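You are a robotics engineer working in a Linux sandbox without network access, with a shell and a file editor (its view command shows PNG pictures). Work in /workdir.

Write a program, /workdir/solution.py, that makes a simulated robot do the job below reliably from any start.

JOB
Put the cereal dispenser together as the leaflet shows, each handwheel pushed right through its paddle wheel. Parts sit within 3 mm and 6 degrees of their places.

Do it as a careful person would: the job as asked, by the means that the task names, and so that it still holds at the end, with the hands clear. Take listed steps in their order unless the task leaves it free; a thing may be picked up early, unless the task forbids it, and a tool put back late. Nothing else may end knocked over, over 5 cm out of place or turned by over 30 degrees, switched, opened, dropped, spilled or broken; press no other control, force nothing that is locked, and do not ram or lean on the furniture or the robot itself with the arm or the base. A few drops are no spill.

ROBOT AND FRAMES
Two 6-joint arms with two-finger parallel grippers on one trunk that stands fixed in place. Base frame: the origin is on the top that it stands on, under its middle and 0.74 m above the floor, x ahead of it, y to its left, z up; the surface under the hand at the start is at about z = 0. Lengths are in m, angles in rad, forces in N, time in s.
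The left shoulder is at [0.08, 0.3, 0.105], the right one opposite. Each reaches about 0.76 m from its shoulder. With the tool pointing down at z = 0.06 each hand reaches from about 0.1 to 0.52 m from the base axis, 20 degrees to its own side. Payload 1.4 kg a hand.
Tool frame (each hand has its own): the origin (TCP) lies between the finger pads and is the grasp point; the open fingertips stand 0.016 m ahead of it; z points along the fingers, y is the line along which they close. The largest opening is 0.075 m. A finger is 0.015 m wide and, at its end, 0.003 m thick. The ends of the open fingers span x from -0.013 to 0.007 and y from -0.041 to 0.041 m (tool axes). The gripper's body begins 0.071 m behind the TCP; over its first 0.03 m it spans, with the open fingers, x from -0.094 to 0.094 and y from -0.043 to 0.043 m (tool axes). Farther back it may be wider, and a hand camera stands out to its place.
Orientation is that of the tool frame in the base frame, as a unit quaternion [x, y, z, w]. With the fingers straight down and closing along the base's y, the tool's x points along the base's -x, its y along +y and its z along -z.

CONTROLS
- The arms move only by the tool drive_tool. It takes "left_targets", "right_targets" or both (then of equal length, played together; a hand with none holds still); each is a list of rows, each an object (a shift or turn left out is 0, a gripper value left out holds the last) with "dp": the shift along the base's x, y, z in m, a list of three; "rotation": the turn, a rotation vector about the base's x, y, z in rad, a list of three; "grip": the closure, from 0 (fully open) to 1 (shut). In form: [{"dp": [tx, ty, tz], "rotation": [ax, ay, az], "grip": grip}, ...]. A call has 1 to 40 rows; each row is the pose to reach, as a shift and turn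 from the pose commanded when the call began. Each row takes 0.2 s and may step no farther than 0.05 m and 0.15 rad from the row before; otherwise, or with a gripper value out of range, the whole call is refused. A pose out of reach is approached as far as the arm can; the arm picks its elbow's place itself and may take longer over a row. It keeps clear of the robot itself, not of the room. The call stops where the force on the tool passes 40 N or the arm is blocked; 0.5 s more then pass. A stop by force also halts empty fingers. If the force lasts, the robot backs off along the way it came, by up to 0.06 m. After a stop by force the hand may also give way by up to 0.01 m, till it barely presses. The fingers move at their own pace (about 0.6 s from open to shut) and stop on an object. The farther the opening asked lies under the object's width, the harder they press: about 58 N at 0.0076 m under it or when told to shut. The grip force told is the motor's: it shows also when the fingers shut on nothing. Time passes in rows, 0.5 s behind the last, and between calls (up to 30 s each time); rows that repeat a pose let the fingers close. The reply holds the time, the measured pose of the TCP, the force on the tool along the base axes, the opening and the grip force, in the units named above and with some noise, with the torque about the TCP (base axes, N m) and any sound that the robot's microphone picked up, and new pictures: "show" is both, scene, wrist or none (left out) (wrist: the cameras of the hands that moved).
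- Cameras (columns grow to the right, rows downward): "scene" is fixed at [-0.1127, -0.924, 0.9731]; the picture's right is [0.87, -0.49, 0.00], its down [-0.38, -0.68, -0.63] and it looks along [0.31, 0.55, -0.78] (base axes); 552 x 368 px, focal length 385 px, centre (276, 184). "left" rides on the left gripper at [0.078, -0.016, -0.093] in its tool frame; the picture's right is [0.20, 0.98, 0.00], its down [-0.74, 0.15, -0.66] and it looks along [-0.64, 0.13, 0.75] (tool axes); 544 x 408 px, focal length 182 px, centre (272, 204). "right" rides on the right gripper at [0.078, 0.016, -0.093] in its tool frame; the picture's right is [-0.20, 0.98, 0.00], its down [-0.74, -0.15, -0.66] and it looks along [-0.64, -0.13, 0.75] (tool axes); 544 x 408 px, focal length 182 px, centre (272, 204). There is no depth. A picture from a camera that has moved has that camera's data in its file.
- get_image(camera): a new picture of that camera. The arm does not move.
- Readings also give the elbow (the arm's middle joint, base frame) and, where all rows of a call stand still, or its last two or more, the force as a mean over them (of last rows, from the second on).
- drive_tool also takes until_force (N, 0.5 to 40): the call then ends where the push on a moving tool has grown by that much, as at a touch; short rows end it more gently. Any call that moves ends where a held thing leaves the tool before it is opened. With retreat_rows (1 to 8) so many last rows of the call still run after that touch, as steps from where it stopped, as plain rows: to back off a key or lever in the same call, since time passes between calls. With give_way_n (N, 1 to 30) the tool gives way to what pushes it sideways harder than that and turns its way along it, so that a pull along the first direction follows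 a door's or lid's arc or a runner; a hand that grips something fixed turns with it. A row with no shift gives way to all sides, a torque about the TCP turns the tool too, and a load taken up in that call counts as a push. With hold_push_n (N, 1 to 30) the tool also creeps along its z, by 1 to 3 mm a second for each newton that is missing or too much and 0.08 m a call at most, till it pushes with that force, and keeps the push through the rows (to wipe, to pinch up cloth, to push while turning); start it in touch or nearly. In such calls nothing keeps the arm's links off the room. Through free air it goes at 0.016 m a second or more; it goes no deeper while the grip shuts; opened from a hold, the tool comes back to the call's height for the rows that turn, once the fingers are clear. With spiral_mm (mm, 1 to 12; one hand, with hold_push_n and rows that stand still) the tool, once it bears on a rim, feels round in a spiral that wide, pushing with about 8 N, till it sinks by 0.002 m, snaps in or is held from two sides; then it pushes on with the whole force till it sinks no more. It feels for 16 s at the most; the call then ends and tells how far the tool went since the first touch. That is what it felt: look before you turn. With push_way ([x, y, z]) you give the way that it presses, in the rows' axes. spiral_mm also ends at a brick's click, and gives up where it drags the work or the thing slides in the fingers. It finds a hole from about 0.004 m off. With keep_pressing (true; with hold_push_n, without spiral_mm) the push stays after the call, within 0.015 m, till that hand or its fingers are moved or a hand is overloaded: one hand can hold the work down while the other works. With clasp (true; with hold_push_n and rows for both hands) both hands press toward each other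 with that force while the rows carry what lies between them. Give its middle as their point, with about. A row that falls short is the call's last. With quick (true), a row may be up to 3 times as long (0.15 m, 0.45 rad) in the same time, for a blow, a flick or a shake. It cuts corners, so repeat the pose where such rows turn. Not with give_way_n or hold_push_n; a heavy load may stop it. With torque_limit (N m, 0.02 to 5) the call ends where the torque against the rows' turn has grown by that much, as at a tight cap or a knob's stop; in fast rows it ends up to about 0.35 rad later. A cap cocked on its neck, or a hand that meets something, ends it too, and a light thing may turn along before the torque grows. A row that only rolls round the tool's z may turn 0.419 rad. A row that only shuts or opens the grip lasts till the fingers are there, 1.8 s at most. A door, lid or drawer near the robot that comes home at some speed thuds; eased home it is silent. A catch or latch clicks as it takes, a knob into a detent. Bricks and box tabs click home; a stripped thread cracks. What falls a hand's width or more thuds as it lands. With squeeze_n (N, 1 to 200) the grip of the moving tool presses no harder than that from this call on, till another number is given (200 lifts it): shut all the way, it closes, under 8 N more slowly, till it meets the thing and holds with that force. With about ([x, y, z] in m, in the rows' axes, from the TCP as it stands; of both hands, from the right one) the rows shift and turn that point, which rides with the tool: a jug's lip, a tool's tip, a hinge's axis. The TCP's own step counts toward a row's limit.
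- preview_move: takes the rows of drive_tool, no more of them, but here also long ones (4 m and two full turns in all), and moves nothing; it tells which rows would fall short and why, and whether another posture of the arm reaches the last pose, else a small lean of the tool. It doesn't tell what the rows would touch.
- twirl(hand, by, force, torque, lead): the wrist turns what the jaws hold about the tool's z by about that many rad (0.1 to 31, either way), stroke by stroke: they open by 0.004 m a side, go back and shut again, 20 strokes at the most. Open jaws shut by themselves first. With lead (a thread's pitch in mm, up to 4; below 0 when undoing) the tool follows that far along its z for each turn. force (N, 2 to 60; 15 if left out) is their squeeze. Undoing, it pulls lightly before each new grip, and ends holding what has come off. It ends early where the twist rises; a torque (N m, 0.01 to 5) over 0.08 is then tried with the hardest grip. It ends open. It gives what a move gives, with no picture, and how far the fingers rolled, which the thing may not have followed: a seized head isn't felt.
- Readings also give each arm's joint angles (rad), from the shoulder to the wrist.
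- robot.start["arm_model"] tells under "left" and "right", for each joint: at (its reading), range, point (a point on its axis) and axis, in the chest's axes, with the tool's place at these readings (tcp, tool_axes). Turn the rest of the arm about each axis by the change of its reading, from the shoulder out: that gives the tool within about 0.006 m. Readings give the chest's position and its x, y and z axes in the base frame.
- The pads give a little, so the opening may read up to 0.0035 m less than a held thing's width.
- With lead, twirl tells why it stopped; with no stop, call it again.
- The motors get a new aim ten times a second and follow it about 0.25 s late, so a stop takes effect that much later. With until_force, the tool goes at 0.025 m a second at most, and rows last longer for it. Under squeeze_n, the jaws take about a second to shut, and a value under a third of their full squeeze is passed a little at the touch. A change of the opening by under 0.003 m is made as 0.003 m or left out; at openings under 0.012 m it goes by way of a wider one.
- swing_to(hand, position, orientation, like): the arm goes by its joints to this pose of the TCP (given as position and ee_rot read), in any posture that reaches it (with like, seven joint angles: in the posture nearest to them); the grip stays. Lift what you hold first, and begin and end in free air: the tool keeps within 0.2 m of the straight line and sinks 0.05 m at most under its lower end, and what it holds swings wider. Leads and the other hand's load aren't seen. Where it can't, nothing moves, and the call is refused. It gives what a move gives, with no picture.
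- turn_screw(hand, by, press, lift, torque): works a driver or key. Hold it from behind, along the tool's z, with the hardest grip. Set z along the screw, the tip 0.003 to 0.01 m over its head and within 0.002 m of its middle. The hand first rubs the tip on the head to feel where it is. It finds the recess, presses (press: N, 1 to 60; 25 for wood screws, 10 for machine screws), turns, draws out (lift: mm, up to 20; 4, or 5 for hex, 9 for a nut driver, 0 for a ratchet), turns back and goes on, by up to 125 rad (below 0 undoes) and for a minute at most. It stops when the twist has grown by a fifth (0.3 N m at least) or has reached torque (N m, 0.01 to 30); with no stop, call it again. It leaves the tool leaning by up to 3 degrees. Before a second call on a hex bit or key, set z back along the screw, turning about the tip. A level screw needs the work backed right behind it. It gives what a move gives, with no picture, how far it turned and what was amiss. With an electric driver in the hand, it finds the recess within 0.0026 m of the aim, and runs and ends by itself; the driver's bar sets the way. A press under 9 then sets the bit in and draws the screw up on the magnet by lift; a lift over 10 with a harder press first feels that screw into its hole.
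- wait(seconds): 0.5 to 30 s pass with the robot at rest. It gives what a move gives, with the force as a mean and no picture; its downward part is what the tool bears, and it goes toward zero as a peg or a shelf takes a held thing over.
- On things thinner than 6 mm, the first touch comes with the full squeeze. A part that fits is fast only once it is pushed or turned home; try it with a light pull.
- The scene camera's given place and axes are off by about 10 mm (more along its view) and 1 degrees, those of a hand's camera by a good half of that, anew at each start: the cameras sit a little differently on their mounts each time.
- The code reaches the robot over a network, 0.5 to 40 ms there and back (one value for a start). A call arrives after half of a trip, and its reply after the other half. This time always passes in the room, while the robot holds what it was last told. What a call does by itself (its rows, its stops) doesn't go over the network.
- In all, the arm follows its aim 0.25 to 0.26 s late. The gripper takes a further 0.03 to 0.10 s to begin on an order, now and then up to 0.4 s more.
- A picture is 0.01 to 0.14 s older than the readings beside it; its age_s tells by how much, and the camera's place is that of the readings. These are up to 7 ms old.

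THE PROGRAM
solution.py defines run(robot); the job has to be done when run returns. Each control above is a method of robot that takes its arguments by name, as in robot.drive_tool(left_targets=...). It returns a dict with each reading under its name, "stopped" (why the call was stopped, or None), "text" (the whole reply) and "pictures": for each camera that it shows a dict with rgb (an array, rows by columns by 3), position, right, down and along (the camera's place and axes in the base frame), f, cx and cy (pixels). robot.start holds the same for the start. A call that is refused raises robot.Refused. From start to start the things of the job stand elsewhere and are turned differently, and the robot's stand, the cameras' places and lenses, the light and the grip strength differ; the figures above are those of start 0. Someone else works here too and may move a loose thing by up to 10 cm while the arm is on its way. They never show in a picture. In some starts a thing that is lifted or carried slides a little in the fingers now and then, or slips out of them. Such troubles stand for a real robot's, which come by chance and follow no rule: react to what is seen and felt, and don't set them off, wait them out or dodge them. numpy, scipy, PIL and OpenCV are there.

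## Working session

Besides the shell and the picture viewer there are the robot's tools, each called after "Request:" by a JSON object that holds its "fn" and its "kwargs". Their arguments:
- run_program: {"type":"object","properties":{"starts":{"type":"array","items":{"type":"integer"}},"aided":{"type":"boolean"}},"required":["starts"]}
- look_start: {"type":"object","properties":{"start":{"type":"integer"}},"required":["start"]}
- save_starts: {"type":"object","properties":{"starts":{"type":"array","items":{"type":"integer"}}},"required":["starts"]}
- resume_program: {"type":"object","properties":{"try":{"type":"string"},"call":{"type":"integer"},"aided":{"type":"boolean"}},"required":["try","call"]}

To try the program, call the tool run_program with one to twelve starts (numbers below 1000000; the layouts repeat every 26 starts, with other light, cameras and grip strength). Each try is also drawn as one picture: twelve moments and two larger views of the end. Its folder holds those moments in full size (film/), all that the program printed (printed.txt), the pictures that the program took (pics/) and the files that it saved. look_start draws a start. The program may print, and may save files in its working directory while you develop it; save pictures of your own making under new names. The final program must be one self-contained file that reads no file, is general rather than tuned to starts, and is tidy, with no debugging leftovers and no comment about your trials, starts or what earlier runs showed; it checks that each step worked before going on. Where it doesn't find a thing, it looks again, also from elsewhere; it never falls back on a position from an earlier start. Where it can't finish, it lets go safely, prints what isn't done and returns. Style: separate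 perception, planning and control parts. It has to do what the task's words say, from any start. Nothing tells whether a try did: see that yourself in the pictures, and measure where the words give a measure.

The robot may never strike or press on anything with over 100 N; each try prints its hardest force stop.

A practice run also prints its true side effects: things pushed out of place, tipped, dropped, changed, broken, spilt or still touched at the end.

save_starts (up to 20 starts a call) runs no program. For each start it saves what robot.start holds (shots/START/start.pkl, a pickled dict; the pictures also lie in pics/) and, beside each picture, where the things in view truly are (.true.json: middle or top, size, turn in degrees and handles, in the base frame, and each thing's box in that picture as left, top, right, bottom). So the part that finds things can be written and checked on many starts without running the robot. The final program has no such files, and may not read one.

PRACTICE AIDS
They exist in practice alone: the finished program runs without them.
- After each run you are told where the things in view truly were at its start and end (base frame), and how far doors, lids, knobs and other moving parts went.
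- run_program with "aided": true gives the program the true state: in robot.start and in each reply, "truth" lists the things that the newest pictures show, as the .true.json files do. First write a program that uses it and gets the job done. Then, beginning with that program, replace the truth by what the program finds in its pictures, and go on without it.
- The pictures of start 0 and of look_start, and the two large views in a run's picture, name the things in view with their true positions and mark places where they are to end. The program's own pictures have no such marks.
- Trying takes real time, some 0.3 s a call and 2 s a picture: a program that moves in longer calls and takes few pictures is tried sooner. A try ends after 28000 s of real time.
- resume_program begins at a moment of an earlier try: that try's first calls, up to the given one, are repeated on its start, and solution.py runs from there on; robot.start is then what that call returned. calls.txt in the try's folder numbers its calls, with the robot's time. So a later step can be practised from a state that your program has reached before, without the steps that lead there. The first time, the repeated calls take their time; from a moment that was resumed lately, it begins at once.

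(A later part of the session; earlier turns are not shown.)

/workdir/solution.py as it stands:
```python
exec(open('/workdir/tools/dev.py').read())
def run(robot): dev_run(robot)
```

Request:
{"fn": "run_program", "kwargs": {"starts": [371,372,373,374,375,376,377,378,379,380,381,382], "aided": true}}

```text
start 371: the program ran to its end; ended at 1169 s after 519 calls; force stops 0; side effects: none; picture: runs/083_start371/film.png
truly, at the start (base frame, m): dispenser stand middle [0.191, -0.196, 0.065], turned -91.0 degrees; crumb tray middle [0.187, -0.698, 0.01], turned 2.0 degrees; dispenser bridge middle [0.268, 0.281, 0.006], turned 11.0 degrees; dispenser chute middle [0.189, 0.002, 0.033], turned -92.0 degrees; paddle wheel middle [0.219, 0.085, 0.019], turned -77.0 degrees; orange handwheel middle [0.217, 0.162, 0.017], turned -90.0 degrees; cereal hopper middle [0.387, -0.031, 0.065], turned -76.0 degrees; orange hopper lid middle [0.345, 0.121, 0.016], turned -116.0 degrees; dispenser chute middle [0.222, -0.387, 0.033], turned -87.0 degrees; paddle wheel middle [0.332, -0.417, 0.019], turned -79.0 degrees; green handwheel middle [0.217, -0.562, 0.017], turned -90.0 degrees; cereal hopper middle [0.324, -0.317, 0.065], turned -93.0 degrees; green hopper lid middle [0.442, -0.537, 0.016], turned -83.0 degrees; dispenser leaflet middle [0.582, 0.134, 0.133], turned -94.0 degrees
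truly, at the end (base frame, m): dispenser stand middle [0.274, -0.173, 0.065], turned -83.0 degrees; crumb tray middle [0.273, -0.174, 0.026], turned 97.0 degrees; dispenser bridge middle [0.274, -0.173, 0.116], turned 97.0 degrees; dispenser chute middle [0.267, -0.113, 0.139], turned 96.0 degrees; paddle wheel middle [0.268, -0.113, 0.157], turned -84.0 degrees; orange handwheel middle [0.257, -0.114, 0.157], turned 102.0 degrees; cereal hopper middle [0.267, -0.113, 0.231], turned -84.0 degrees; orange hopper lid middle [0.267, -0.113, 0.305], turned -84.0 degrees; dispenser chute middle [0.282, -0.232, 0.139], turned -84.0 degrees; paddle wheel middle [0.281, -0.232, 0.157], turned -84.0 degrees; green handwheel middle [0.271, -0.233, 0.157], turned -84.0 degrees; cereal hopper middle [0.282, -0.232, 0.231], turned -85.0 degrees; green hopper lid middle [0.283, -0.231, 0.305], turned -85.0 degrees
The dispenser is put together.

start 372: the program ran to its end; ended at 1196 s after 543 calls; force stops 0; side effects: none; picture: runs/083_start372/film.png
truly, at the start (base frame, m): dispenser stand middle [0.225, -0.204, 0.065], turned -80.0 degrees; crumb tray middle [0.18, -0.703, 0.01], turned 20.0 degrees; dispenser bridge middle [0.275, 0.309, 0.006], turned 0.0 degrees; dispenser chute middle [0.155, 0.004, 0.033], turned -85.0 degrees; paddle wheel middle [0.215, 0.094, 0.019], turned -67.0 degrees; orange handwheel middle [0.217, 0.162, 0.017], turned -90.0 degrees; cereal hopper middle [0.327, 0.021, 0.065], turned -87.0 degrees; orange hopper lid middle [0.391, 0.161, 0.016], turned -86.0 degrees; dispenser chute middle [0.25, -0.412, 0.033], turned -81.0 degrees; paddle wheel middle [0.15, -0.454, 0.019], turned -109.0 degrees; green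 handwheel middle [0.217, -0.562, 0.017], turned -90.0 degrees; cereal hopper middle [0.442, -0.292, 0.065], turned -96.0 degrees; green hopper lid middle [0.379, -0.55, 0.016], turned -71.0 degrees; dispenser leaflet middle [0.589, 0.156, 0.133], turned -96.0 degrees
truly, at the end (base frame, m): dispenser stand middle [0.315, -0.205, 0.065], turned -76.0 degrees; crumb tray middle [0.315, -0.206, 0.026], turned -76.0 degrees; dispenser bridge middle [0.316, -0.204, 0.116], turned 104.0 degrees; dispenser chute middle [0.302, -0.146, 0.139], turned 104.0 degrees; paddle wheel middle [0.303, -0.146, 0.157], turned -76.0 degrees; orange handwheel middle [0.292, -0.148, 0.157], turned 110.0 degrees; cereal hopper middle [0.302, -0.146, 0.231], turned -76.0 degrees; orange hopper lid middle [0.303, -0.145, 0.305], turned -76.0 degrees; dispenser chute middle [0.33, -0.263, 0.139], turned -75.0 degrees; paddle wheel middle [0.33, -0.262, 0.157], turned -75.0 degrees; green handwheel middle [0.319, -0.265, 0.157], turned -76.0 degrees; cereal hopper middle [0.329, -0.263, 0.231], turned -75.0 degrees; green hopper lid middle [0.329, -0.262, 0.305], turned 15.0 degrees
The dispenser is put together.

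start 373: the program ran to its end; ended at 1035 s after 499 calls; force stops 0; side effects: none; picture: runs/083_start373/film.png
truly, at the start (base frame, m): dispenser stand middle [0.276, -0.305, 0.065], turned -83.0 degrees; crumb tray middle [0.268, -0.764, 0.01], turned -4.0 degrees; dispenser bridge middle [0.261, 0.179, 0.006], turned -10.0 degrees; dispenser chute middle [0.126, -0.081, 0.033], turned -122.0 degrees; paddle wheel middle [0.243, -0.068, 0.019], turned -78.0 degrees; orange handwheel middle [0.217, 0.062, 0.017], turned -90.0 degrees; cereal hopper middle [0.338, -0.093, 0.065], turned -89.0 degrees; orange hopper lid middle [0.342, 0.032, 0.016], turned -90.0 degrees; dispenser chute middle [0.123, -0.519, 0.033], turned -70.0 degrees; paddle wheel middle [0.129, -0.612, 0.019], turned -95.0 degrees; green handwheel middle [0.217, -0.662, 0.017], turned -90.0 degrees; cereal hopper middle [0.325, -0.515, 0.065], turned -90.0 degrees; green hopper lid middle [0.326, -0.645, 0.016], turned -88.0 degrees; dispenser leaflet middle [0.601, 0.101, 0.133], turned -91.0 degrees; card deck middle [0.585, 0.62, 0.01], turned -83.0 degrees
truly, at the end (base frame, m): dispenser stand middle [0.331, -0.342, 0.065], turned -82.0 degrees; crumb tray middle [0.33, -0.343, 0.026], turned -82.0 degrees; dispenser bridge middle [0.331, -0.342, 0.116], turned -82.0 degrees; dispenser chute middle [0.322, -0.283, 0.139], turned 98.0 degrees; paddle wheel middle [0.323, -0.282, 0.157], turned -82.0 degrees; orange handwheel middle [0.311, -0.284, 0.157], turned -82.0 degrees; cereal hopper middle [0.323, -0.282, 0.231], turned -83.0 degrees; orange hopper lid middle [0.323, -0.282, 0.305], turned -83.0 degrees; dispenser chute middle [0.34,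 -0.402, 0.139], turned 99.0 degrees; paddle wheel middle [0.339, -0.402, 0.157], turned -82.0 degrees; green handwheel middle [0.329, -0.403, 0.157], turned -82.0 degrees; cereal hopper middle [0.34, -0.402, 0.231], turned -82.0 degrees; green hopper lid middle [0.341, -0.402, 0.305], turned -82.0 degrees
The dispenser is put together.

start 374: the program ran to its end; ended at 813 s after 358 calls; force stops 0; side effects: none; picture: runs/083_start374/film.png
truly, at the start (base frame, m): dispenser stand middle [0.281, -0.296, 0.065], turned -99.0 degrees; crumb tray middle [0.199, -0.778, 0.01], turned 1.0 degrees; dispenser bridge middle [0.236, 0.173, 0.006], turned -8.0 degrees; dispenser chute middle [0.205, -0.094, 0.033], turned -95.0 degrees; paddle wheel middle [0.174, -0.014, 0.019], turned -92.0 degrees; orange handwheel middle [0.217, 0.062, 0.017], turned -90.0 degrees; cereal hopper middle [0.332, -0.08, 0.065], turned -87.0 degrees; orange hopper lid middle [0.347, 0.04, 0.016], turned -86.0 degrees; dispenser chute middle [0.112, -0.474, 0.033], turned -74.0 degrees; paddle wheel middle [0.156, -0.579, 0.019], turned -93.0 degrees; green handwheel middle [0.217, -0.662, 0.017], turned -90.0 degrees; cereal hopper middle [0.347, -0.515, 0.065], turned -90.0 degrees; green hopper lid middle [0.361, -0.64, 0.016], turned -96.0 degrees; dispenser leaflet middle [0.586, 0.094, 0.133], turned -93.0 degrees; card deck middle [0.585, 0.62, 0.01], turned -83.0 degrees
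truly, at the end (base frame, m): dispenser stand middle [0.281, -0.296, 0.065], turned -99.0 degrees; crumb tray middle [0.28, -0.297, 0.026], turned -99.0 degrees; dispenser bridge middle [0.281, -0.296, 0.116], turned 81.0 degrees; dispenser chute middle [0.292, -0.236, 0.139], turned -99.0 degrees; paddle wheel middle [0.292, -0.236, 0.157], turned -98.0 degrees; orange handwheel middle [0.281, -0.235, 0.157], turned -103.0 degrees; cereal hopper middle [0.332, -0.08, 0.065], turned -87.0 degrees; orange hopper lid middle [0.347, 0.04, 0.016], turned -86.0 degrees; dispenser chute middle [0.272, -0.355, 0.139], turned -99.0 degrees; paddle wheel middle [0.272, -0.354, 0.157], turned -99.0 degrees; green handwheel middle [0.196, -0.537, 0.017], turned -89.0 degrees; cereal hopper middle [0.347, -0.515, 0.065], turned -90.0 degrees; green hopper lid middle [0.361, -0.64, 0.016], turned -96.0 degrees
Not done, or not in its place: green handwheel, hopper, hopper, orange lid, green lid.

start 375: the program ran to its end; ended at 1126 s after 528 calls; force stops 0; side effects: none; picture: runs/083_start375/film.png
truly, at the start (base frame, m): dispenser stand middle [0.212, -0.204, 0.065], turned -95.0 degrees; crumb tray middle [0.162, -0.656, 0.01], turned -2.0 degrees; dispenser bridge middle [0.286, 0.292, 0.006], turned -21.0 degrees; dispenser chute middle [0.166, -0.004, 0.033], turned -111.0 degrees; paddle wheel middle [0.279, 0.014, 0.019], turned -100.0 degrees; orange handwheel middle [0.217, 0.162, 0.017], turned -90.0 degrees; cereal hopper middle [0.414, -0.05, 0.065], turned -89.0 degrees; orange hopper lid middle [0.381, 0.12, 0.016], turned -116.0 degrees; dispenser chute middle [0.123, -0.422, 0.033], turned -109.0 degrees; paddle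 wheel middle [0.219, -0.49, 0.019], turned -93.0 degrees; green handwheel middle [0.217, -0.562, 0.017], turned -90.0 degrees; cereal hopper middle [0.437, -0.297, 0.065], turned -84.0 degrees; green hopper lid middle [0.342, -0.445, 0.016], turned -57.0 degrees; dispenser leaflet middle [0.588, 0.128, 0.133], turned -89.0 degrees
truly, at the end (base frame, m): dispenser stand middle [0.3, -0.184, 0.065], turned -97.0 degrees; crumb tray middle [0.299, -0.184, 0.026], turned 83.0 degrees; dispenser bridge middle [0.301, -0.183, 0.116], turned 83.0 degrees; dispenser chute middle [0.309, -0.124, 0.139], turned -97.0 degrees; paddle wheel middle [0.309, -0.124, 0.157], turned -97.0 degrees; orange handwheel middle [0.298, -0.122, 0.157], turned -98.0 degrees; cereal hopper middle [0.309, -0.124, 0.231], turned -97.0 degrees; orange hopper lid middle [0.309, -0.123, 0.305], turned -97.0 degrees; dispenser chute middle [0.293, -0.242, 0.139], turned -97.0 degrees; paddle wheel middle [0.292, -0.243, 0.157], turned -97.0 degrees; green handwheel middle [0.282, -0.241, 0.157], turned -98.0 degrees; cereal hopper middle [0.293, -0.242, 0.231], turned -97.0 degrees; green hopper lid middle [0.294, -0.243, 0.305], turned -7.0 degrees
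The dispenser is put together.

start 376: the program ran to its end; ended at 1077 s after 500 calls; force stops 0; side effects: none; picture: runs/083_start376/film.png
truly, at the start (base frame, m): dispenser stand middle [0.275, -0.195, 0.065], turned -81.0 degrees; crumb tray middle [0.16, -0.705, 0.01], turned -32.0 degrees; dispenser bridge middle [0.297, 0.307, 0.006], turned 11.0 degrees; dispenser chute middle [0.2, 0.01, 0.033], turned -92.0 degrees; paddle wheel middle [0.102, 0.061, 0.019], turned -82.0 degrees; orange handwheel middle [0.217, 0.162, 0.017], turned -90.0 degrees; cereal hopper middle [0.325, 0.015, 0.065], turned -90.0 degrees; orange hopper lid middle [0.348, 0.152, 0.016], turned -108.0 degrees; dispenser chute middle [0.138, -0.383, 0.033], turned -76.0 degrees; paddle wheel middle [0.161, -0.467, 0.019], turned -95.0 degrees; green handwheel middle [0.217, -0.562, 0.017], turned -90.0 degrees; cereal hopper middle [0.325, -0.418, 0.065], turned -95.0 degrees; green hopper lid middle [0.361, -0.536, 0.016], turned -94.0 degrees; dispenser leaflet middle [0.599, 0.146, 0.133], turned -87.0 degrees
truly, at the end (base frame, m): dispenser stand middle [0.302, -0.195, 0.065], turned -83.0 degrees; crumb tray middle [0.301, -0.196, 0.026], turned 97.0 degrees; dispenser bridge middle [0.303, -0.194, 0.116], turned -83.0 degrees; dispenser chute middle [0.296, -0.135, 0.139], turned -83.0 degrees; paddle wheel middle [0.296, -0.135, 0.157], turned 97.0 degrees; orange handwheel middle [0.286, -0.136, 0.157], turned 102.0 degrees; cereal hopper middle [0.297, -0.135, 0.231], turned -83.0 degrees; orange hopper lid middle [0.296, -0.135, 0.305], turned -83.0 degrees; dispenser chute middle [0.31, -0.253, 0.139], turned -83.0 degrees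; paddle wheel middle [0.31, -0.253, 0.157], turned -83.0 degrees; green handwheel middle [0.299, -0.254, 0.157], turned -84.0 degrees; cereal hopper middle [0.31, -0.253, 0.231], turned -84.0 degrees; green hopper lid middle [0.31, -0.252, 0.305], turned -84.0 degrees
The dispenser is put together.

start 377: the program ran to its end; ended at 1086 s after 508 calls; force stops 0; side effects: none; picture: runs/083_start377/film.png
truly, at the start (base frame, m): dispenser stand middle [0.272, -0.201, 0.065], turned -77.0 degrees; crumb tray middle [0.195, -0.693, 0.01], turned 15.0 degrees; dispenser bridge middle [0.312, 0.284, 0.006], turned 0.0 degrees; dispenser chute middle [0.192, -0.001, 0.033], turned -91.0 degrees; paddle wheel middle [0.114, 0.021, 0.019], turned -63.0 degrees; orange handwheel middle [0.217, 0.162, 0.017], turned -90.0 degrees; cereal hopper middle [0.33, 0.021, 0.065], turned -99.0 degrees; orange hopper lid middle [0.337, 0.154, 0.016], turned -98.0 degrees; dispenser chute middle [0.167, -0.409, 0.033], turned -102.0 degrees; paddle wheel middle [0.192, -0.501, 0.019], turned -101.0 degrees; green handwheel middle [0.217, -0.562, 0.017], turned -90.0 degrees; cereal hopper middle [0.334, -0.431, 0.065], turned -90.0 degrees; green hopper lid middle [0.406, -0.557, 0.016], turned -110.0 degrees; dispenser leaflet middle [0.599, 0.208, 0.133], turned -87.0 degrees
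truly, at the end (base frame, m): dispenser stand middle [0.301, -0.197, 0.065], turned -78.0 degrees; crumb tray middle [0.3, -0.198, 0.026], turned 102.0 degrees; dispenser bridge middle [0.301, -0.196, 0.116], turned -78.0 degrees; dispenser chute middle [0.289, -0.138, 0.139], turned -77.0 degrees; paddle wheel middle [0.29, -0.138, 0.157], turned -77.0 degrees; orange handwheel middle [0.279, -0.14, 0.157], turned 108.0 degrees; cereal hopper middle [0.29, -0.138, 0.231], turned -77.0 degrees; orange hopper lid middle [0.29, -0.138, 0.305], turned -77.0 degrees; dispenser chute middle [0.313, -0.255, 0.139], turned -76.0 degrees; paddle wheel middle [0.314, -0.255, 0.157], turned -76.0 degrees; green handwheel middle [0.303, -0.257, 0.157], turned -77.0 degrees; cereal hopper middle [0.314, -0.255, 0.231], turned -76.0 degrees; green hopper lid middle [0.314, -0.254, 0.305], turned -76.0 degrees
The dispenser is put together.

start 378: the program ran to its end; ended at 1169 s after 543 calls; force stops 0; side effects: none; picture: runs/083_start378/film.png
truly, at the start (base frame, m): dispenser stand middle [0.256, -0.302, 0.065], turned -97.0 degrees; crumb tray middle [0.29, -0.78, 0.01], turned 13.0 degrees; dispenser bridge middle [0.293, 0.2, 0.006], turned 19.0 degrees; dispenser chute middle [0.153, -0.095, 0.033], turned -83.0 degrees; paddle wheel middle [0.22, 0.0, 0.019], turned -86.0 degrees; orange handwheel middle [0.217, 0.062, 0.017], turned -90.0 degrees; cereal hopper middle [0.401, -0.102, 0.065], turned -86.0 degrees; orange hopper lid middle [0.333, 0.043, 0.016], turned -77.0 degrees; dispenser chute middle [0.115, -0.431, 0.033], turned -91.0 degrees; paddle wheel middle [0.258, -0.496, 0.019], turned -82.0 degrees; green handwheel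 middle [0.217, -0.662, 0.017], turned -90.0 degrees; cereal hopper middle [0.435, -0.452, 0.065], turned -126.0 degrees; green hopper lid middle [0.366, -0.614, 0.016], turned -70.0 degrees; dispenser leaflet middle [0.591, 0.09, 0.133], turned -85.0 degrees; card deck middle [0.585, 0.62, 0.01], turned -83.0 degrees
truly, at the end (base frame, m): dispenser stand middle [0.307, -0.227, 0.065], turned -99.0 degrees; crumb tray middle [0.306, -0.227, 0.026], turned -99.0 degrees; dispenser bridge middle [0.307, -0.226, 0.116], turned 81.0 degrees; dispenser chute middle [0.316, -0.167, 0.139], turned -97.0 degrees; paddle wheel middle [0.316, -0.166, 0.157], turned -97.0 degrees; orange handwheel middle [0.306, -0.165, 0.157], turned -102.0 degrees; cereal hopper middle [0.317, -0.167, 0.231], turned -97.0 degrees; orange hopper lid middle [0.317, -0.166, 0.305], turned -97.0 degrees; dispenser chute middle [0.298, -0.286, 0.139], turned -99.0 degrees; paddle wheel middle [0.297, -0.286, 0.157], turned -99.0 degrees; green handwheel middle [0.287, -0.284, 0.157], turned -100.0 degrees; cereal hopper middle [0.298, -0.286, 0.231], turned -99.0 degrees; green hopper lid middle [0.299, -0.285, 0.305], turned -9.0 degrees
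The dispenser is put together.

start 379: the program ran to its end; ended at 1148 s after 522 calls; force stops 0; side effects: none; picture: runs/083_start379/film.png
truly, at the start (base frame, m): dispenser stand middle [0.241, -0.302, 0.065], turned -87.0 degrees; crumb tray middle [0.219, -0.791, 0.01], turned 17.0 degrees; dispenser bridge middle [0.255, 0.199, 0.006], turned 3.0 degrees; dispenser chute middle [0.144, -0.09, 0.033], turned -100.0 degrees; paddle wheel middle [0.252, -0.041, 0.019], turned -105.0 degrees; orange handwheel middle [0.217, 0.062, 0.017], turned -90.0 degrees; cereal hopper middle [0.426, -0.166, 0.065], turned -89.0 degrees; orange hopper lid middle [0.386, -0.01, 0.016], turned -123.0 degrees; dispenser chute middle [0.289, -0.491, 0.033], turned -93.0 degrees; paddle wheel middle [0.111, -0.585, 0.019], turned -107.0 degrees; green handwheel middle [0.217, -0.662, 0.017], turned -90.0 degrees; cereal hopper middle [0.413, -0.464, 0.065], turned -117.0 degrees; green hopper lid middle [0.411, -0.632, 0.016], turned -83.0 degrees; dispenser leaflet middle [0.604, 0.043, 0.133], turned -88.0 degrees; card deck middle [0.585, 0.62, 0.01], turned -83.0 degrees
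truly, at the end (base frame, m): dispenser stand middle [0.319, -0.248, 0.065], turned -86.0 degrees; crumb tray middle [0.318, -0.249, 0.026], turned 94.0 degrees; dispenser bridge middle [0.319, -0.247, 0.116], turned -86.0 degrees; dispenser chute middle [0.315, -0.188, 0.139], turned -85.0 degrees; paddle wheel middle [0.315, -0.187, 0.157], turned -85.0 degrees; orange handwheel middle [0.304, -0.188, 0.157], turned 100.0 degrees; cereal hopper middle [0.316, -0.188, 0.231], turned -85.0 degrees; orange hopper lid middle [0.316, -0.189, 0.305], turned -85.0 degrees; dispenser chute middle [0.323, -0.307, 0.139], turned -84.0 degrees; paddle wheel middle [0.323, -0.307, 0.157], turned -85.0 degrees; green handwheel middle [0.313, -0.308, 0.157], turned -85.0 degrees; cereal hopper middle [0.323, -0.307, 0.231], turned -84.0 degrees; green hopper lid middle [0.323, -0.308, 0.305], turned -84.0 degrees
The dispenser is put together.

start 380: the program ran to its end; ended at 1259 s after 581 calls; force stops 1, the hardest at 40 N; side effects: none; picture: runs/083_start380/film.png
truly, at the start (base frame, m): dispenser stand middle [0.225, -0.295, 0.065], turned -86.0 degrees; crumb tray middle [0.225, -0.808, 0.01], turned 8.0 degrees; dispenser bridge middle [0.238, 0.2, 0.006], turned 3.0 degrees; dispenser chute middle [0.272, -0.103, 0.033], turned -92.0 degrees; paddle wheel middle [0.197, -0.038, 0.019], turned -80.0 degrees; orange handwheel middle [0.217, 0.062, 0.017], turned -90.0 degrees; cereal hopper middle [0.4, -0.1, 0.065], turned -113.0 degrees; orange hopper lid middle [0.371, 0.04, 0.016], turned -77.0 degrees; dispenser chute middle [0.141, -0.502, 0.033], turned -70.0 degrees; paddle wheel middle [0.234, -0.588, 0.019], turned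 -90.0 degrees; green handwheel middle [0.217, -0.662, 0.017], turned -90.0 degrees; cereal hopper middle [0.387, -0.436, 0.065], turned -87.0 degrees; green hopper lid middle [0.352, -0.657, 0.016], turned -81.0 degrees; dispenser leaflet middle [0.593, 0.032, 0.133], turned -92.0 degrees; card deck middle [0.585, 0.62, 0.01], turned -83.0 degrees
truly, at the end (base frame, m): dispenser stand middle [0.308, -0.296, 0.065], turned -92.0 degrees; crumb tray middle [0.307, -0.297, 0.026], turned -92.0 degrees; dispenser bridge middle [0.308, -0.295, 0.116], turned 88.0 degrees; dispenser chute middle [0.311, -0.235, 0.139], turned -92.0 degrees; paddle wheel middle [0.311, -0.234, 0.157], turned -93.0 degrees; orange handwheel middle [0.3, -0.234, 0.157], turned -98.0 degrees; cereal hopper middle [0.311, -0.235, 0.231], turned 177.0 degrees; orange hopper lid middle [0.311, -0.236, 0.305], turned -93.0 degrees; dispenser chute middle [0.306, -0.356, 0.139], turned -92.0 degrees; paddle wheel middle [0.306, -0.356, 0.157], turned -92.0 degrees; green handwheel middle [0.295, -0.356, 0.157], turned -92.0 degrees; cereal hopper middle [0.307, -0.355, 0.231], turned -92.0 degrees; green hopper lid middle [0.307, -0.355, 0.305], turned -2.0 degrees
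The dispenser is put together.

start 381: the program ran to its end; ended at 1242 s after 571 calls; force stops 0; side effects: none; picture: runs/083_start381/film.png
truly, at the start (base frame, m): dispenser stand middle [0.241, -0.305, 0.065], turned -94.0 degrees; crumb tray middle [0.187, -0.758, 0.01], turned -3.0 degrees; dispenser bridge middle [0.313, 0.204, 0.006], turned 2.0 degrees; dispenser chute middle [0.144, -0.101, 0.033], turned -69.0 degrees; paddle wheel middle [0.225, -0.007, 0.019], turned -90.0 degrees; orange handwheel middle [0.217, 0.062, 0.017], turned -90.0 degrees; cereal hopper middle [0.352, -0.071, 0.065], turned -88.0 degrees; orange hopper lid middle [0.343, 0.048, 0.016], turned -86.0 degrees; dispenser chute middle [0.113, -0.444, 0.033], turned -111.0 degrees; paddle wheel middle [0.185, -0.576, 0.019], turned -91.0 degrees; green handwheel middle [0.217, -0.662, 0.017], turned -90.0 degrees; cereal hopper middle [0.393, -0.513, 0.065], turned -63.0 degrees; green hopper lid middle [0.384, -0.661, 0.016], turned -102.0 degrees; dispenser leaflet middle [0.585, 0.127, 0.133], turned -87.0 degrees; card deck middle [0.585, 0.62, 0.01], turned -83.0 degrees
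truly, at the end (base frame, m): dispenser stand middle [0.322, -0.276, 0.065], turned -93.0 degrees; crumb tray middle [0.321, -0.277, 0.026], turned -93.0 degrees; dispenser bridge middle [0.323, -0.275, 0.116], turned 87.0 degrees; dispenser chute middle [0.326, -0.215, 0.139], turned -93.0 degrees; paddle wheel middle [0.325, -0.216, 0.157], turned -93.0 degrees; orange handwheel middle [0.315, -0.215, 0.157], turned -98.0 degrees; cereal hopper middle [0.325, -0.216, 0.231], turned -93.0 degrees; orange hopper lid middle [0.326, -0.216, 0.305], turned -93.0 degrees; dispenser chute middle [0.32, -0.334, 0.139], turned -93.0 degrees; green handwheel middle [0.309, -0.334, 0.157], turned -93.0 degrees; cereal hopper middle [0.321, -0.334, 0.231], turned -93.0 degrees; green hopper lid middle [0.321, -0.335, 0.305], turned -93.0 degrees
The dispenser is put together.

start 382: the program ran to its end; ended at 1108 s after 505 calls; force stops 1, the hardest at 40 N; side effects: none; picture: runs/083_start382/film.png
truly, at the start (base frame, m): dispenser stand middle [0.203, -0.202, 0.065], turned -98.0 degrees; crumb tray middle [0.317, -0.671, 0.01], turned 14.0 degrees; dispenser bridge middle [0.301, 0.292, 0.006], turned -8.0 degrees; dispenser chute middle [0.216, 0.002, 0.033], turned -92.0 degrees; paddle wheel middle [0.266, 0.076, 0.019], turned -74.0 degrees; orange handwheel middle [0.217, 0.162, 0.017], turned -90.0 degrees; cereal hopper middle [0.371, -0.081, 0.065], turned -100.0 degrees; orange hopper lid middle [0.383, 0.119, 0.016], turned -78.0 degrees; paddle wheel middle [0.109, -0.444, 0.019], turned -113.0 degrees; green handwheel middle [0.217, -0.562, 0.017], turned -90.0 degrees; cereal hopper middle [0.41, -0.337, 0.065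], turned -87.0 degrees; green hopper lid middle [0.343, -0.516, 0.016], turned -58.0 degrees; dispenser leaflet middle [0.59, 0.103, 0.133], turned -95.0 degrees
truly, at the end (base frame, m): dispenser stand middle [0.289, -0.214, 0.065], turned -99.0 degrees; crumb tray middle [0.288, -0.214, 0.026], turned -99.0 degrees; dispenser bridge middle [0.289, -0.213, 0.116], turned -99.0 degrees; dispenser chute middle [0.299, -0.154, 0.139], turned -99.0 degrees; paddle wheel middle [0.299, -0.154, 0.157], turned -99.0 degrees; orange handwheel middle [0.288, -0.153, 0.157], turned -105.0 degrees; cereal hopper middle [0.3, -0.154, 0.231], turned -99.0 degrees; orange hopper lid middle [0.3, -0.154, 0.305], turned -99.0 degrees; dispenser chute middle [0.28, -0.273, 0.139], turned -98.0 degrees; paddle wheel middle [0.279, -0.272, 0.157], turned -98.0 degrees; green handwheel middle [0.269, -0.271, 0.157], turned -100.0 degrees; cereal hopper middle [0.28, -0.273, 0.231], turned -98.0 degrees; green hopper lid middle [0.279, -0.274, 0.305], turned -8.0 degrees
The dispenser is put together.
```

```bash
cd /workdir; tools/sm 083; cat runs/083_start374/printed.txt; tail -40 runs/083_start374/log.txt | cut -c1-220
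```

```text
== 083_start371 519  1168 
 ho>R st>R trR ch>R br>L brR chR chR pwR pwR ohL ghR hoL hoR olR glR FIN
  END tr1.4 br0.0 ch0.6 ch0.9 pawh1.4 pawh0.6 orha0.8 grha0.8 ho0.6 ho0.9 orli0.6 grli2.3
The dispenser is put together.
== 083_start372 543  1196 
 ho>R st>R trR ch>R 
  !136 the right arm stopped in row 6 (right hand): the held thing left the tool; the commanded pose is now
  br>L brR chL chR pwR pwR ohL ghR hoR hoR olR glR FIN
  END tr1.0 br1.4 ch1.7 ch0.5 pawh2.6 pawh1.4 orha1.9 grha0.9 ho1.7 ho0.5 orli3.1 grli1.3
The dispenser is put together.
== 083_start373 499  1034 
 ho>R st>R trR brR chR chR pwR 
  !198 the paddle wheel has moved
  pwR pwR ohR ghR hoR hoR 
  !383 the hopper does not sit right
  hoR olR glR FIN
  END tr1.4 br0.0 ch0.8 ch0.9 pawh0.6 pawh0.6 orha1.5 grha0.3 ho0.6 ho0.9 orli0.6 grli1.8
The dispenser is put together.
== 083_start374 358   812 
 br>L ho>L 
  !37 the hopper has moved
  trR brR chR chR pw>R pwR pwR ohL gh>R gh>R gh>R gh>R 
  !354 the hands find no way to put the green handwheel in
  END tr1.4 br0.0 ch1.8 ch0.4 pawh1.8 pawh1.3 orha0.7 grha239.8/9.00 ho328.9/9.00 ho327.0/9.00 orli404.1/9.00 grli415.5/9.00
Not done, or not in its place: green handwheel, hopper, hopper, orange lid, green lid.
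== 083_start375 528  1126 
 ho>R ho>R st>R trR br>L brR chR chR pwR pwR ohL ghR hoR hoR olR glR FIN
  END tr1.0 br1.4 ch1.7 ch1.6 pawh1.7 pawh0.9 orha1.5 grha1.4 ho1.7 ho1.6 orli2.2 grli1.4
The dispenser is put together.
== 083_start376 500  1077 
 ch>R st>L trR oh>R br>L brR chR chR pwR pwR ohL ghR hoR hoR olR glR FIN
  END tr1.4 br1.4 ch1.4 ch1.7 pawh1.4 pawh1.7 orha1.6 grha1.8 ho2.3 ho1.7 orli1.4 grli2.6
The dispenser is put together.
== 083_start377 508  1085 
 br>L st>R trR brR chR chR pw>R pwR pwR ohL ghR hoR hoR olR glR FIN
  END tr1.4 br1.0 ch0.5 ch0.9 pawh1.5 pawh0.9 orha0.6 grha0.9 ho1.5 ho0.9 orli1.5 grli1.7
The dispenser is put together.
== 083_start378 543  1169 
 ch>R ho>R st>R gh>R trR brR chR chR pwR pwR ohL ghR hoR hoR olR glR FIN
  END tr1.0 br1.0 ch0.9 ch0.4 pawh1.8 pawh0.6 orha1.2 grha0.8 ho0.9 ho0.4 orli1.8 grli1.9
The dispenser is put together.
== 083_start379 522  1148 
 ho>R st>R trR br>L brR chR chR pwR pwR oh>L ohL ghR hoR hoR olR glR FIN
  END tr1.4 br1.0 ch0.2 ch0.9 pawh1.1 pawh0.9 orha1.1 grha0.6 ho1.2 ho0.9 orli1.4 grli0.2
The dispenser is put together.
== 083_start380 581  1259 
 br>L ho>L ho>R st>R trR brR 
  !167 the right arm stopped in row 11 (right hand): the force on the tool passed its limit at 40 N (the re
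  brR chR chR pw>R pwR pwR ohL ghR hoR hoR olR glR FIN
  END tr1.4 br1.0 ch1.4 ch0.1 pawh2.2 pawh0.1 orha1.7 grha0.8 ho1.4 ho1.5 orli0.9 grli1.5
The dispenser is put together.
== 083_start381 571  1242 
 trR br>L brR chR chR pwR 
  !246 the paddle wheel does not go in
  !272 the chute does not sit right
  chR pwR ohL ghR hoR hoR olR glR FIN
  END tr1.4 br1.4 ch1.4 ch2.2 pawh0.1 pawh0.9 orha0.6 grha1.4 ho0.1 ho2.8 orli0.9 grli2.3
The dispenser is put together.
== 083_start382 505  1108 
 ho>R st>R trR 
  !69 the right arm stopped in row 19 (right hand): the force on the tool passed its limit at 40 N (the re
  trR br>L brR chR chR pwR pwR ohL ghR hoR hoR olR glR FIN
  END tr1.0 br1.0 ch0.9 ch0.4 pawh0.9 pawh1.4 orha0.3 grha0.8 ho1.8 ho0.4 orli1.8 grli0.9
The dispenser is put together.
Not done, or not in its place: green handwheel, hopper, hopper, orange lid, green lid.
329   725   glide err [0.4 0.4 2.3] [-0.2  0.1  0.1] F [-1.1, 1.1, -0.2]
331   727   grip 47 -> 47.9
332   730   glide err [-0.2 -0.4 -2.2] [0.2 0.3 0. ] F [-0.7, 0.9, -1.7]
333   730  look right  grha 0.67/132
333   730   DONE green handwheel  T [251.3 -46.3  17. ] yaw 10 tilt 90 z [-0.004, 0.039] bel [-1.  1.  1.] st [0.281, -0.296]
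333   730 CHECKPOINT 
334   730  look scene 
334   730 CHECKPOINT 
336   738 FOUND green handwheel right [ 182. -542.   17.] T [251.3 -46.3  17. ] yaw 10 tilt 90 z [-0.004, 0.039] bel [2. 2. 0.] st [0.281, -0.296]
336   738  look right  +grha 0.52/52
338   743  look right 
340   748  look right 
341   748  look scene 
341   748 CHECKPOINT 
343   762 FOUND green handwheel right [ 182. -542.   17.] T [251.3 -46.3  17. ] yaw 10 tilt 90 z [-0.004, 0.039] bel [2. 2. 0.] st [0.281, -0.296]
343   762  look right  +grha 0.51/50
345   767  look right 
347   772  look right 
348   772  look scene 
348   772 CHECKPOINT 
350   785 FOUND green handwheel right [ 181. -542.   17.] T [251.3 -46.3  17. ] yaw 10 tilt 90 z [-0.004, 0.039] bel [2. 2. 0.] st [0.281, -0.296]
350   785  look right  +grha 0.51/50
352   790  look right 
354   796  look right 
354   796 STOPPING the hands find no way to put the green handwheel in
357   812  look left 
358   812  look scene 
358   812    misfit@0 1.2 0.2 [ 0.9 -0.7  0.  -0.4  0.  -0. ]
358   812 END tr [ 1.1 -0.8 -0. ] yaw 0.0 tilt 0 bel 0.23
358   812 END br [0. 0. 0.] yaw 0.0 tilt 0 bel 0.36
358   812 END ch [-1.   1.5  0. ] yaw 0.0 tilt 0 bel 0.43
358   812 END ch [-0.3  0.3  0. ] yaw 0.0 tilt 0 bel 0.16
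358   812 END pawh [-1.   1.5 -0. ] yaw 1.0 tilt 90 bel 0.11
358   812 END pawh [-1.3  0.2 -0. ] yaw 0.0 tilt 90 bel 0.23
358   812 END orha [-0.2  0.7 -0. ] yaw -4.0 tilt 91 bel 0.33
358   812 END grha [ 191.3  -36.1 -140. ] yaw 10.0 tilt 90 bel 9.00
358   812 END ho [ 266.    99.4 -166. ] yaw 9.0 tilt 0 bel 9.00
358   812 END ho [-281.3   16.6 -166. ] yaw 12.0 tilt 0 bel 9.00
358   812 END orli [-282.2   12.6 -289. ] yaw 13.0 tilt 0 bel 9.00
358   812 END grli [ 267.3  132.8 -289. ] yaw 3.0 tilt 0 bel 9.00
```

```bash
cd /workdir; grep "MOVE\|DONE\|TROUBLE\|CHECKP" runs/083_start374/log.txt | sed -n '/orange handwheel left/,$p' | cut -c1-200; sed -n 268,302p src/k_plan.py
```

```text
235   505 MOVE orange handwheel left 0.6 seat [  80.   -2.  131.   48.   99. -101.] [ 70.  18. 118. -31.  71. -98.] plan 0s
273   591   DONE orange handwheel [-0.1 -0.1 -0.3  0.2 -0.9 -0. ] T [-60.2  -9.5 157. ] yaw -4 tilt 91 z [0.135, 0.179] bel [-1.  1. -0.] st [0.281, -0.296]
273   591 CHECKPOINT 
273   591 MOVE green handwheel right 5.0 [ 0.18 -0.58] [-81.  24.  96.  58.  89. 100.] [-82.   6. 120.  52.  90.  98.] plan 6s
291   642   DONE green handwheel  T [287.7 -39.5  17. ] yaw 10 tilt 90 z [-0.002, 0.037] bel [-0.  1.  1.] st [0.281, -0.296]
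291   642 CHECKPOINT 
291   642 MOVE green handwheel right 4.9 [ 0.18 -0.54] [-81.   6. 120.  52.  90.  98.] [-80.  -2. 129.  52.  90. 100.] plan 4s
305   671   DONE green handwheel  T [260.2 -44.8  17. ] yaw 10 tilt 90 z [-0.004, 0.038] bel [-1.  0.  0.] st [0.281, -0.296]
305   671 CHECKPOINT 
305   671 MOVE green handwheel right 4.8 [ 0.18 -0.54] [-81.   0. 127.  52.  89.  99.] [-80.   4. 122.  52.  90.  77.] plan 4s
319   700   DONE green handwheel  T [254.  -43.8  17. ] yaw 32 tilt 90 z [-0.005, 0.039] bel [-1. -1.  1.] st [0.281, -0.296]
319   700 CHECKPOINT 
319   700 MOVE green handwheel right 4.8 [ 0.18 -0.54] [-80.   5. 121.  52.  90.  77.] [-80.  -2. 129.  52.  90. 100.] plan 5s
333   730   DONE green handwheel  T [251.3 -46.3  17. ] yaw 10 tilt 90 z [-0.004, 0.039] bel [-1.  1.  1.] st [0.281, -0.296]
333   730 CHECKPOINT 
334   730 CHECKPOINT 
341   748 CHECKPOINT 
348   772 CHECKPOINT 
        for hand, tool in self.world.tools.items():
            body = Body(tool, self.room({p: pose for p, pose in layout.items() if p is not seat.part}, hand), PUSH_OPENING)
            touches = touching(hand, seat, tools)
            q = joints_for(hand, np.stack([shifted(touches, gap * outward) for gap in (0, STAND_OFF / 2, STAND_OFF)]))
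            spare, gap = body.spare(q).min(0), body.clearance(q.reshape(-1, 6), seat.place().supports).reshape(3, -1).min(0)
            costs = 2 * ramp(spare, 0.25, LEAST_ROOM) ** 2 + 3 * ramp(gap, 0.025, LEAST_GAP) ** 2 + tools[:, :3, 2] @ outward + 0.05 * q[0, :, 5] ** 2
            ranked += [(costs[k], body, q[2, k], touches[k]) for k in np.flatnonzero((spare > LEAST_ROOM) & (gap > LEAST_GAP))]
        for _, body, front, touch in sorted(ranked, key=lambda entry: entry[0])[:8]:
            if Route(body, PARKED[body.hand], front).find(rounds=1) is not None:
                yield body.hand, touch

    def nudges(self, seat, lengthwise):
        """Hands and tool paths, in a tray's axes, that push two opposite walls of it from inside, the best first."""
        layout, ranked = {p: pose for p, pose in self.world.layout().items() if p is not seat.part}, []
        turn, reach, lean = (ACROSS, 97.5, 24 * DEG) if lengthwise else (at(), 37.5, 14 * DEG)
        tips = np.array([at(0, side * reach, height, rot_x(side * lean))
                         for side, height in ((0, 36), (0, 10), (1, 9), (0, 10), (-1, 9), (0, 10), (0, 36))])
        for hand, tool in self.world.tools.items():
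            body = Body(tool, self.room(layout, hand), PUSH_OPENING)
            for grasp in (g for flip in turns(rot_z, 2) for g in pinches(flip, 0, 0, 0, range(-40, 41, 10))):
                path = turn @ tips @ grasp.pose
                q = joints_for(hand, seat.pose() @ path)
                spare, gap = body.spare(q).min(), body.clearance(q, seat.place().supports).min()
                if spare > LEAST_ROOM and gap > LEAST_GAP / 2:
                    cost = grasp.cost + 2 * ramp(spare, 0.25, LEAST_ROOM) ** 2 + 3 * ramp(gap, 0.012, 0) ** 2
                    ranked.append((cost + np.abs(q[0] - tool.joints()) @ LEVERS, hand, path))
        return [(hand, path) for _, hand, path in sorted(ranked, key=lambda entry: entry[0])]

    def direct(self, part, goal, layout, seat=None):
        if part.held():
            takes = self.present_hold(part)
            puts = self.holds(part, goal, layout, False, takes)
            return [Move(part, takes[hand][grasp], put, seat) for hand in SIDES for grasp, put in puts[hand].items()]
        puts = self.holds(part, goal, layout, False)
        takes = self.holds(part, self.source(part, layout), layout, True, puts)
```

```bash
cd /workdir; awk '$1>=150 && $1<=172' runs/083_start380/log.txt | cut -c1-260; echo; awk '$1>=58 && $1<=75' runs/083_start382/log.txt | cut -c1-260; sed -n 120,175p tools/dev.py
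```

```text
151   321  look right  tr 0.68/160
152   326   glide err [-5.8  0.  -1.1] [ 0.1  1.5 -0.3] F [-2.2, 0.0, -0.9]
153   332   glide err [ 3.7 -0.6 -0.4] [-0.1 -0.4 -0.1] F [2.1, 0.1, -1.5]
154   336   glide err [ 0.7 -1.2 -0.4] [-0.2  0.2 -0.5] F [1.3, 0.3, -0.4]
155   336  look right  tr 0.72/160
155   336    misfit@0 0.8 0.4 [ 0.5 -0.4 -0.   0.   0.5 -0.1]
155   336   verify tr True 0.18
155   336    misfit@0 0.8 0.4 [ 0.5 -0.4 -0.   0.   0.5 -0.1]
155   336   DONE tray [ 0.5 -0.4 -0.   0.   0.5 -0.1] T [ 1. -1. 26.] yaw 0 tilt 0 z [0.016, 0.036] bel [-0.  1. -0.] st [0.308, -0.296]
155   336 CHECKPOINT 
158   346 FOUND paddle wheel left [193. -40.  19.] T [-254.  -119.9   19. ] yaw 12 tilt 90 z [0.0, 0.038] bel [ 0. -1.  0.] st [0.308, -0.296]
158   346  look left  +pawh 0.58/128
158   346 MOVE bridge right 3.1 seat [74. 46. 63. 69. 89. 64.] [ 10.  -5. 108.  76.  90. -77.] plan 2s
161   360  look right  br 0.54/394
163   365  look right  br 0.60/581
164   368   TEXT stopped in row 11 (right hand): the force on the tool passed its limit at 40 N (the readings are from after the stop); the commanded pose is now the measured one stops so far: 1, the hardest at 40 N | stopped in row 11 (right hand): the force 
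166   370   grip 58 -> 58.3
167   373   glide err [ 0.1 -3.4 -4.4] [-0.8  0.3 -0. ] F [3.2, 8.6, 2.2]
167   373 TROUBLE the right arm stopped in row 11 (right hand): the force on the tool passed its limit at 40 N (the readings are from after the stop); the commanded pose is now the measured one T [-428.9 -181.1    6. ] yaw 103 tilt 0 z [0.0, 0.012] bel [-0. -1
168   373  look scene 
168   373 CHECKPOINT 
168   373 MOVE bridge right 4.8 seat [74. 46. 63. 69. 89. 64.] [ 10.  -5. 108.  76.  90. -77.] plan 1s
170   378  look right  br 0.60/591
171   383   glide err [-0.7 -1.1 -3.5] [-0.2 -0.1 -0. ] F [-0.4, 1.4, -1.0]
172   383  look right  br 0.60/601

 59   116   grip 30 -> 30.0
 60   120   glide err [ 2.4  1.6 -1.2] [ 0.3 -0.3 -0. ] F [0.2, -0.6, -0.9]
 61   120  look right  st 0.46/773
 61   120   DONE stand  T [-0.  0. 65.] yaw 0 tilt 0 z [0.0, 0.13] bel [ 0. -0.  2.] st [0.289, -0.214]
 61   120 CHECKPOINT 
 61   120 MOVE tray right 0.2 seat [-50.  39.  74.  66.  89. -64.] [ 33.  -5. 128.  56.  90. -47.] plan 11s
 63   137  look right  tr 0.59/228
 65   141  look right  tr 0.53/278
 66   146   TEXT stopped in row 19 (right hand): the force on the tool passed its limit at 40 N (the readings are from after the stop); the commanded pose is now the measured one head pan, tilt: [-0.239, 1.025] | stops so far: 1, the hardest at 40 N | stopped 
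 68   147   grip 30 -> 30.0
 69   151   glide err [-1.   1.6 -1.2] [ 0.2  0.6 -0.1] F [-1.5, 1.0, -0.5]
 69   151 TROUBLE the right arm stopped in row 19 (right hand): the force on the tool passed its limit at 40 N (the readings are from after the stop); the commanded pose is now the measured one T [447.   99.1  10. ] yaw 113 tilt 0 z [0.0, 0.02] bel [ 3.  1. -2
 70   151  look scene 
 70   151 CHECKPOINT 
 70   151 MOVE tray right 0.7 seat [-61.  32.  85.  62.  90. 106.] [ 23.   8. 114.  56.  90. -57.] plan 1s
 72   159  look right  tr 0.65/182 !pawh 0.32/107
 74   163 LOST paddle wheel right [ 106. -447.   19.] T [ 255.3 -141.8   19. ] yaw -14 tilt 90 z [0.0, 0.038] bel [ 1.  1. -0.] st [0.289, -0.214]
 74   163  look right  tr 0.72/203 !pawh 0.33/128
 75   168   glide err [-1.   1.5 -3. ] [ 0.3  0.2 -0.1] F [0.3, -2.4, -0.7]
        REC.move=m; log('MOVE',m.part.name,m.take.hand,'%.1f'%m.cost,'seat' if m.seat else m.put.place.pose[:2,3],joints_for(m.take.hand,m.take.tool)/DEG//1,joints_for(m.put.hand,m.put.tool)/DEG//1,'plan %.0fs'%(time.process_time()-REC.t0))
    wrap(Job,'carry_out',done,mv)
    def st(self):
        checkpoint(self); REC.t0=time.process_time(); REC.steps=getattr(REC,'steps',0)+1 if 'steps' in REC.__dict__ else 1
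        if REC.steps>steps: raise Enough()
    wrap(Job,'step',None,st)
    wrap(Hand,'push_again',lambda self,r,seat,hold:log('  PUSHED',seat.part.name),lambda self,seat,hold:log('PUSH',seat.part.name,self.name,joints_for(self.name,hold)/DEG//1))
    def rec(self):
        m=REC.__dict__.get('move'); log('TROUBLE',sys.exc_info()[1],truth(m.part,self.world) if m else '')
    wrap(Job,'recover',None,rec)
def dev_run(robot,resume=None,steps=99):
    global REC
    hook(steps); REC=Rec(robot,resume[1] if resume else 0)
    if resume:
        job=loads(open(min(glob.glob('/workdir/runs/%s*/cp_%d.pkl'%resume),key=len),'rb').read()); Job.survey=lambda s:None
        job.eyes.views={h:View(pickle.load(open('/workdir/shots/0/start.pkl','rb'))['pictures'][h]) for h in SIDES}
    else: job=Job(REC)
    try:
        try: job.assemble(); log('FINISHED')
        except (DeadEnd,Trouble,robot.Refused) as r: log('STOPPING',r)
        job.finish(); job.eyes.look('scene')
        for s in job.planner.seats if job.planner else ():
            r=true_of(s.part,job.world)
            if r is not None:
                want=carry(s.pose(at()),s.part.kind.middle); log('END',short(s.part),((r[0]-want)/MM).round(1),'yaw',(r[1]['yaw']-r[2]['yaw']+45)%90-45,'tilt',r[1]['tilt'],'bel %.2f'%(s.fault() if s.taken() else 9))
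    except Enough: pass
```

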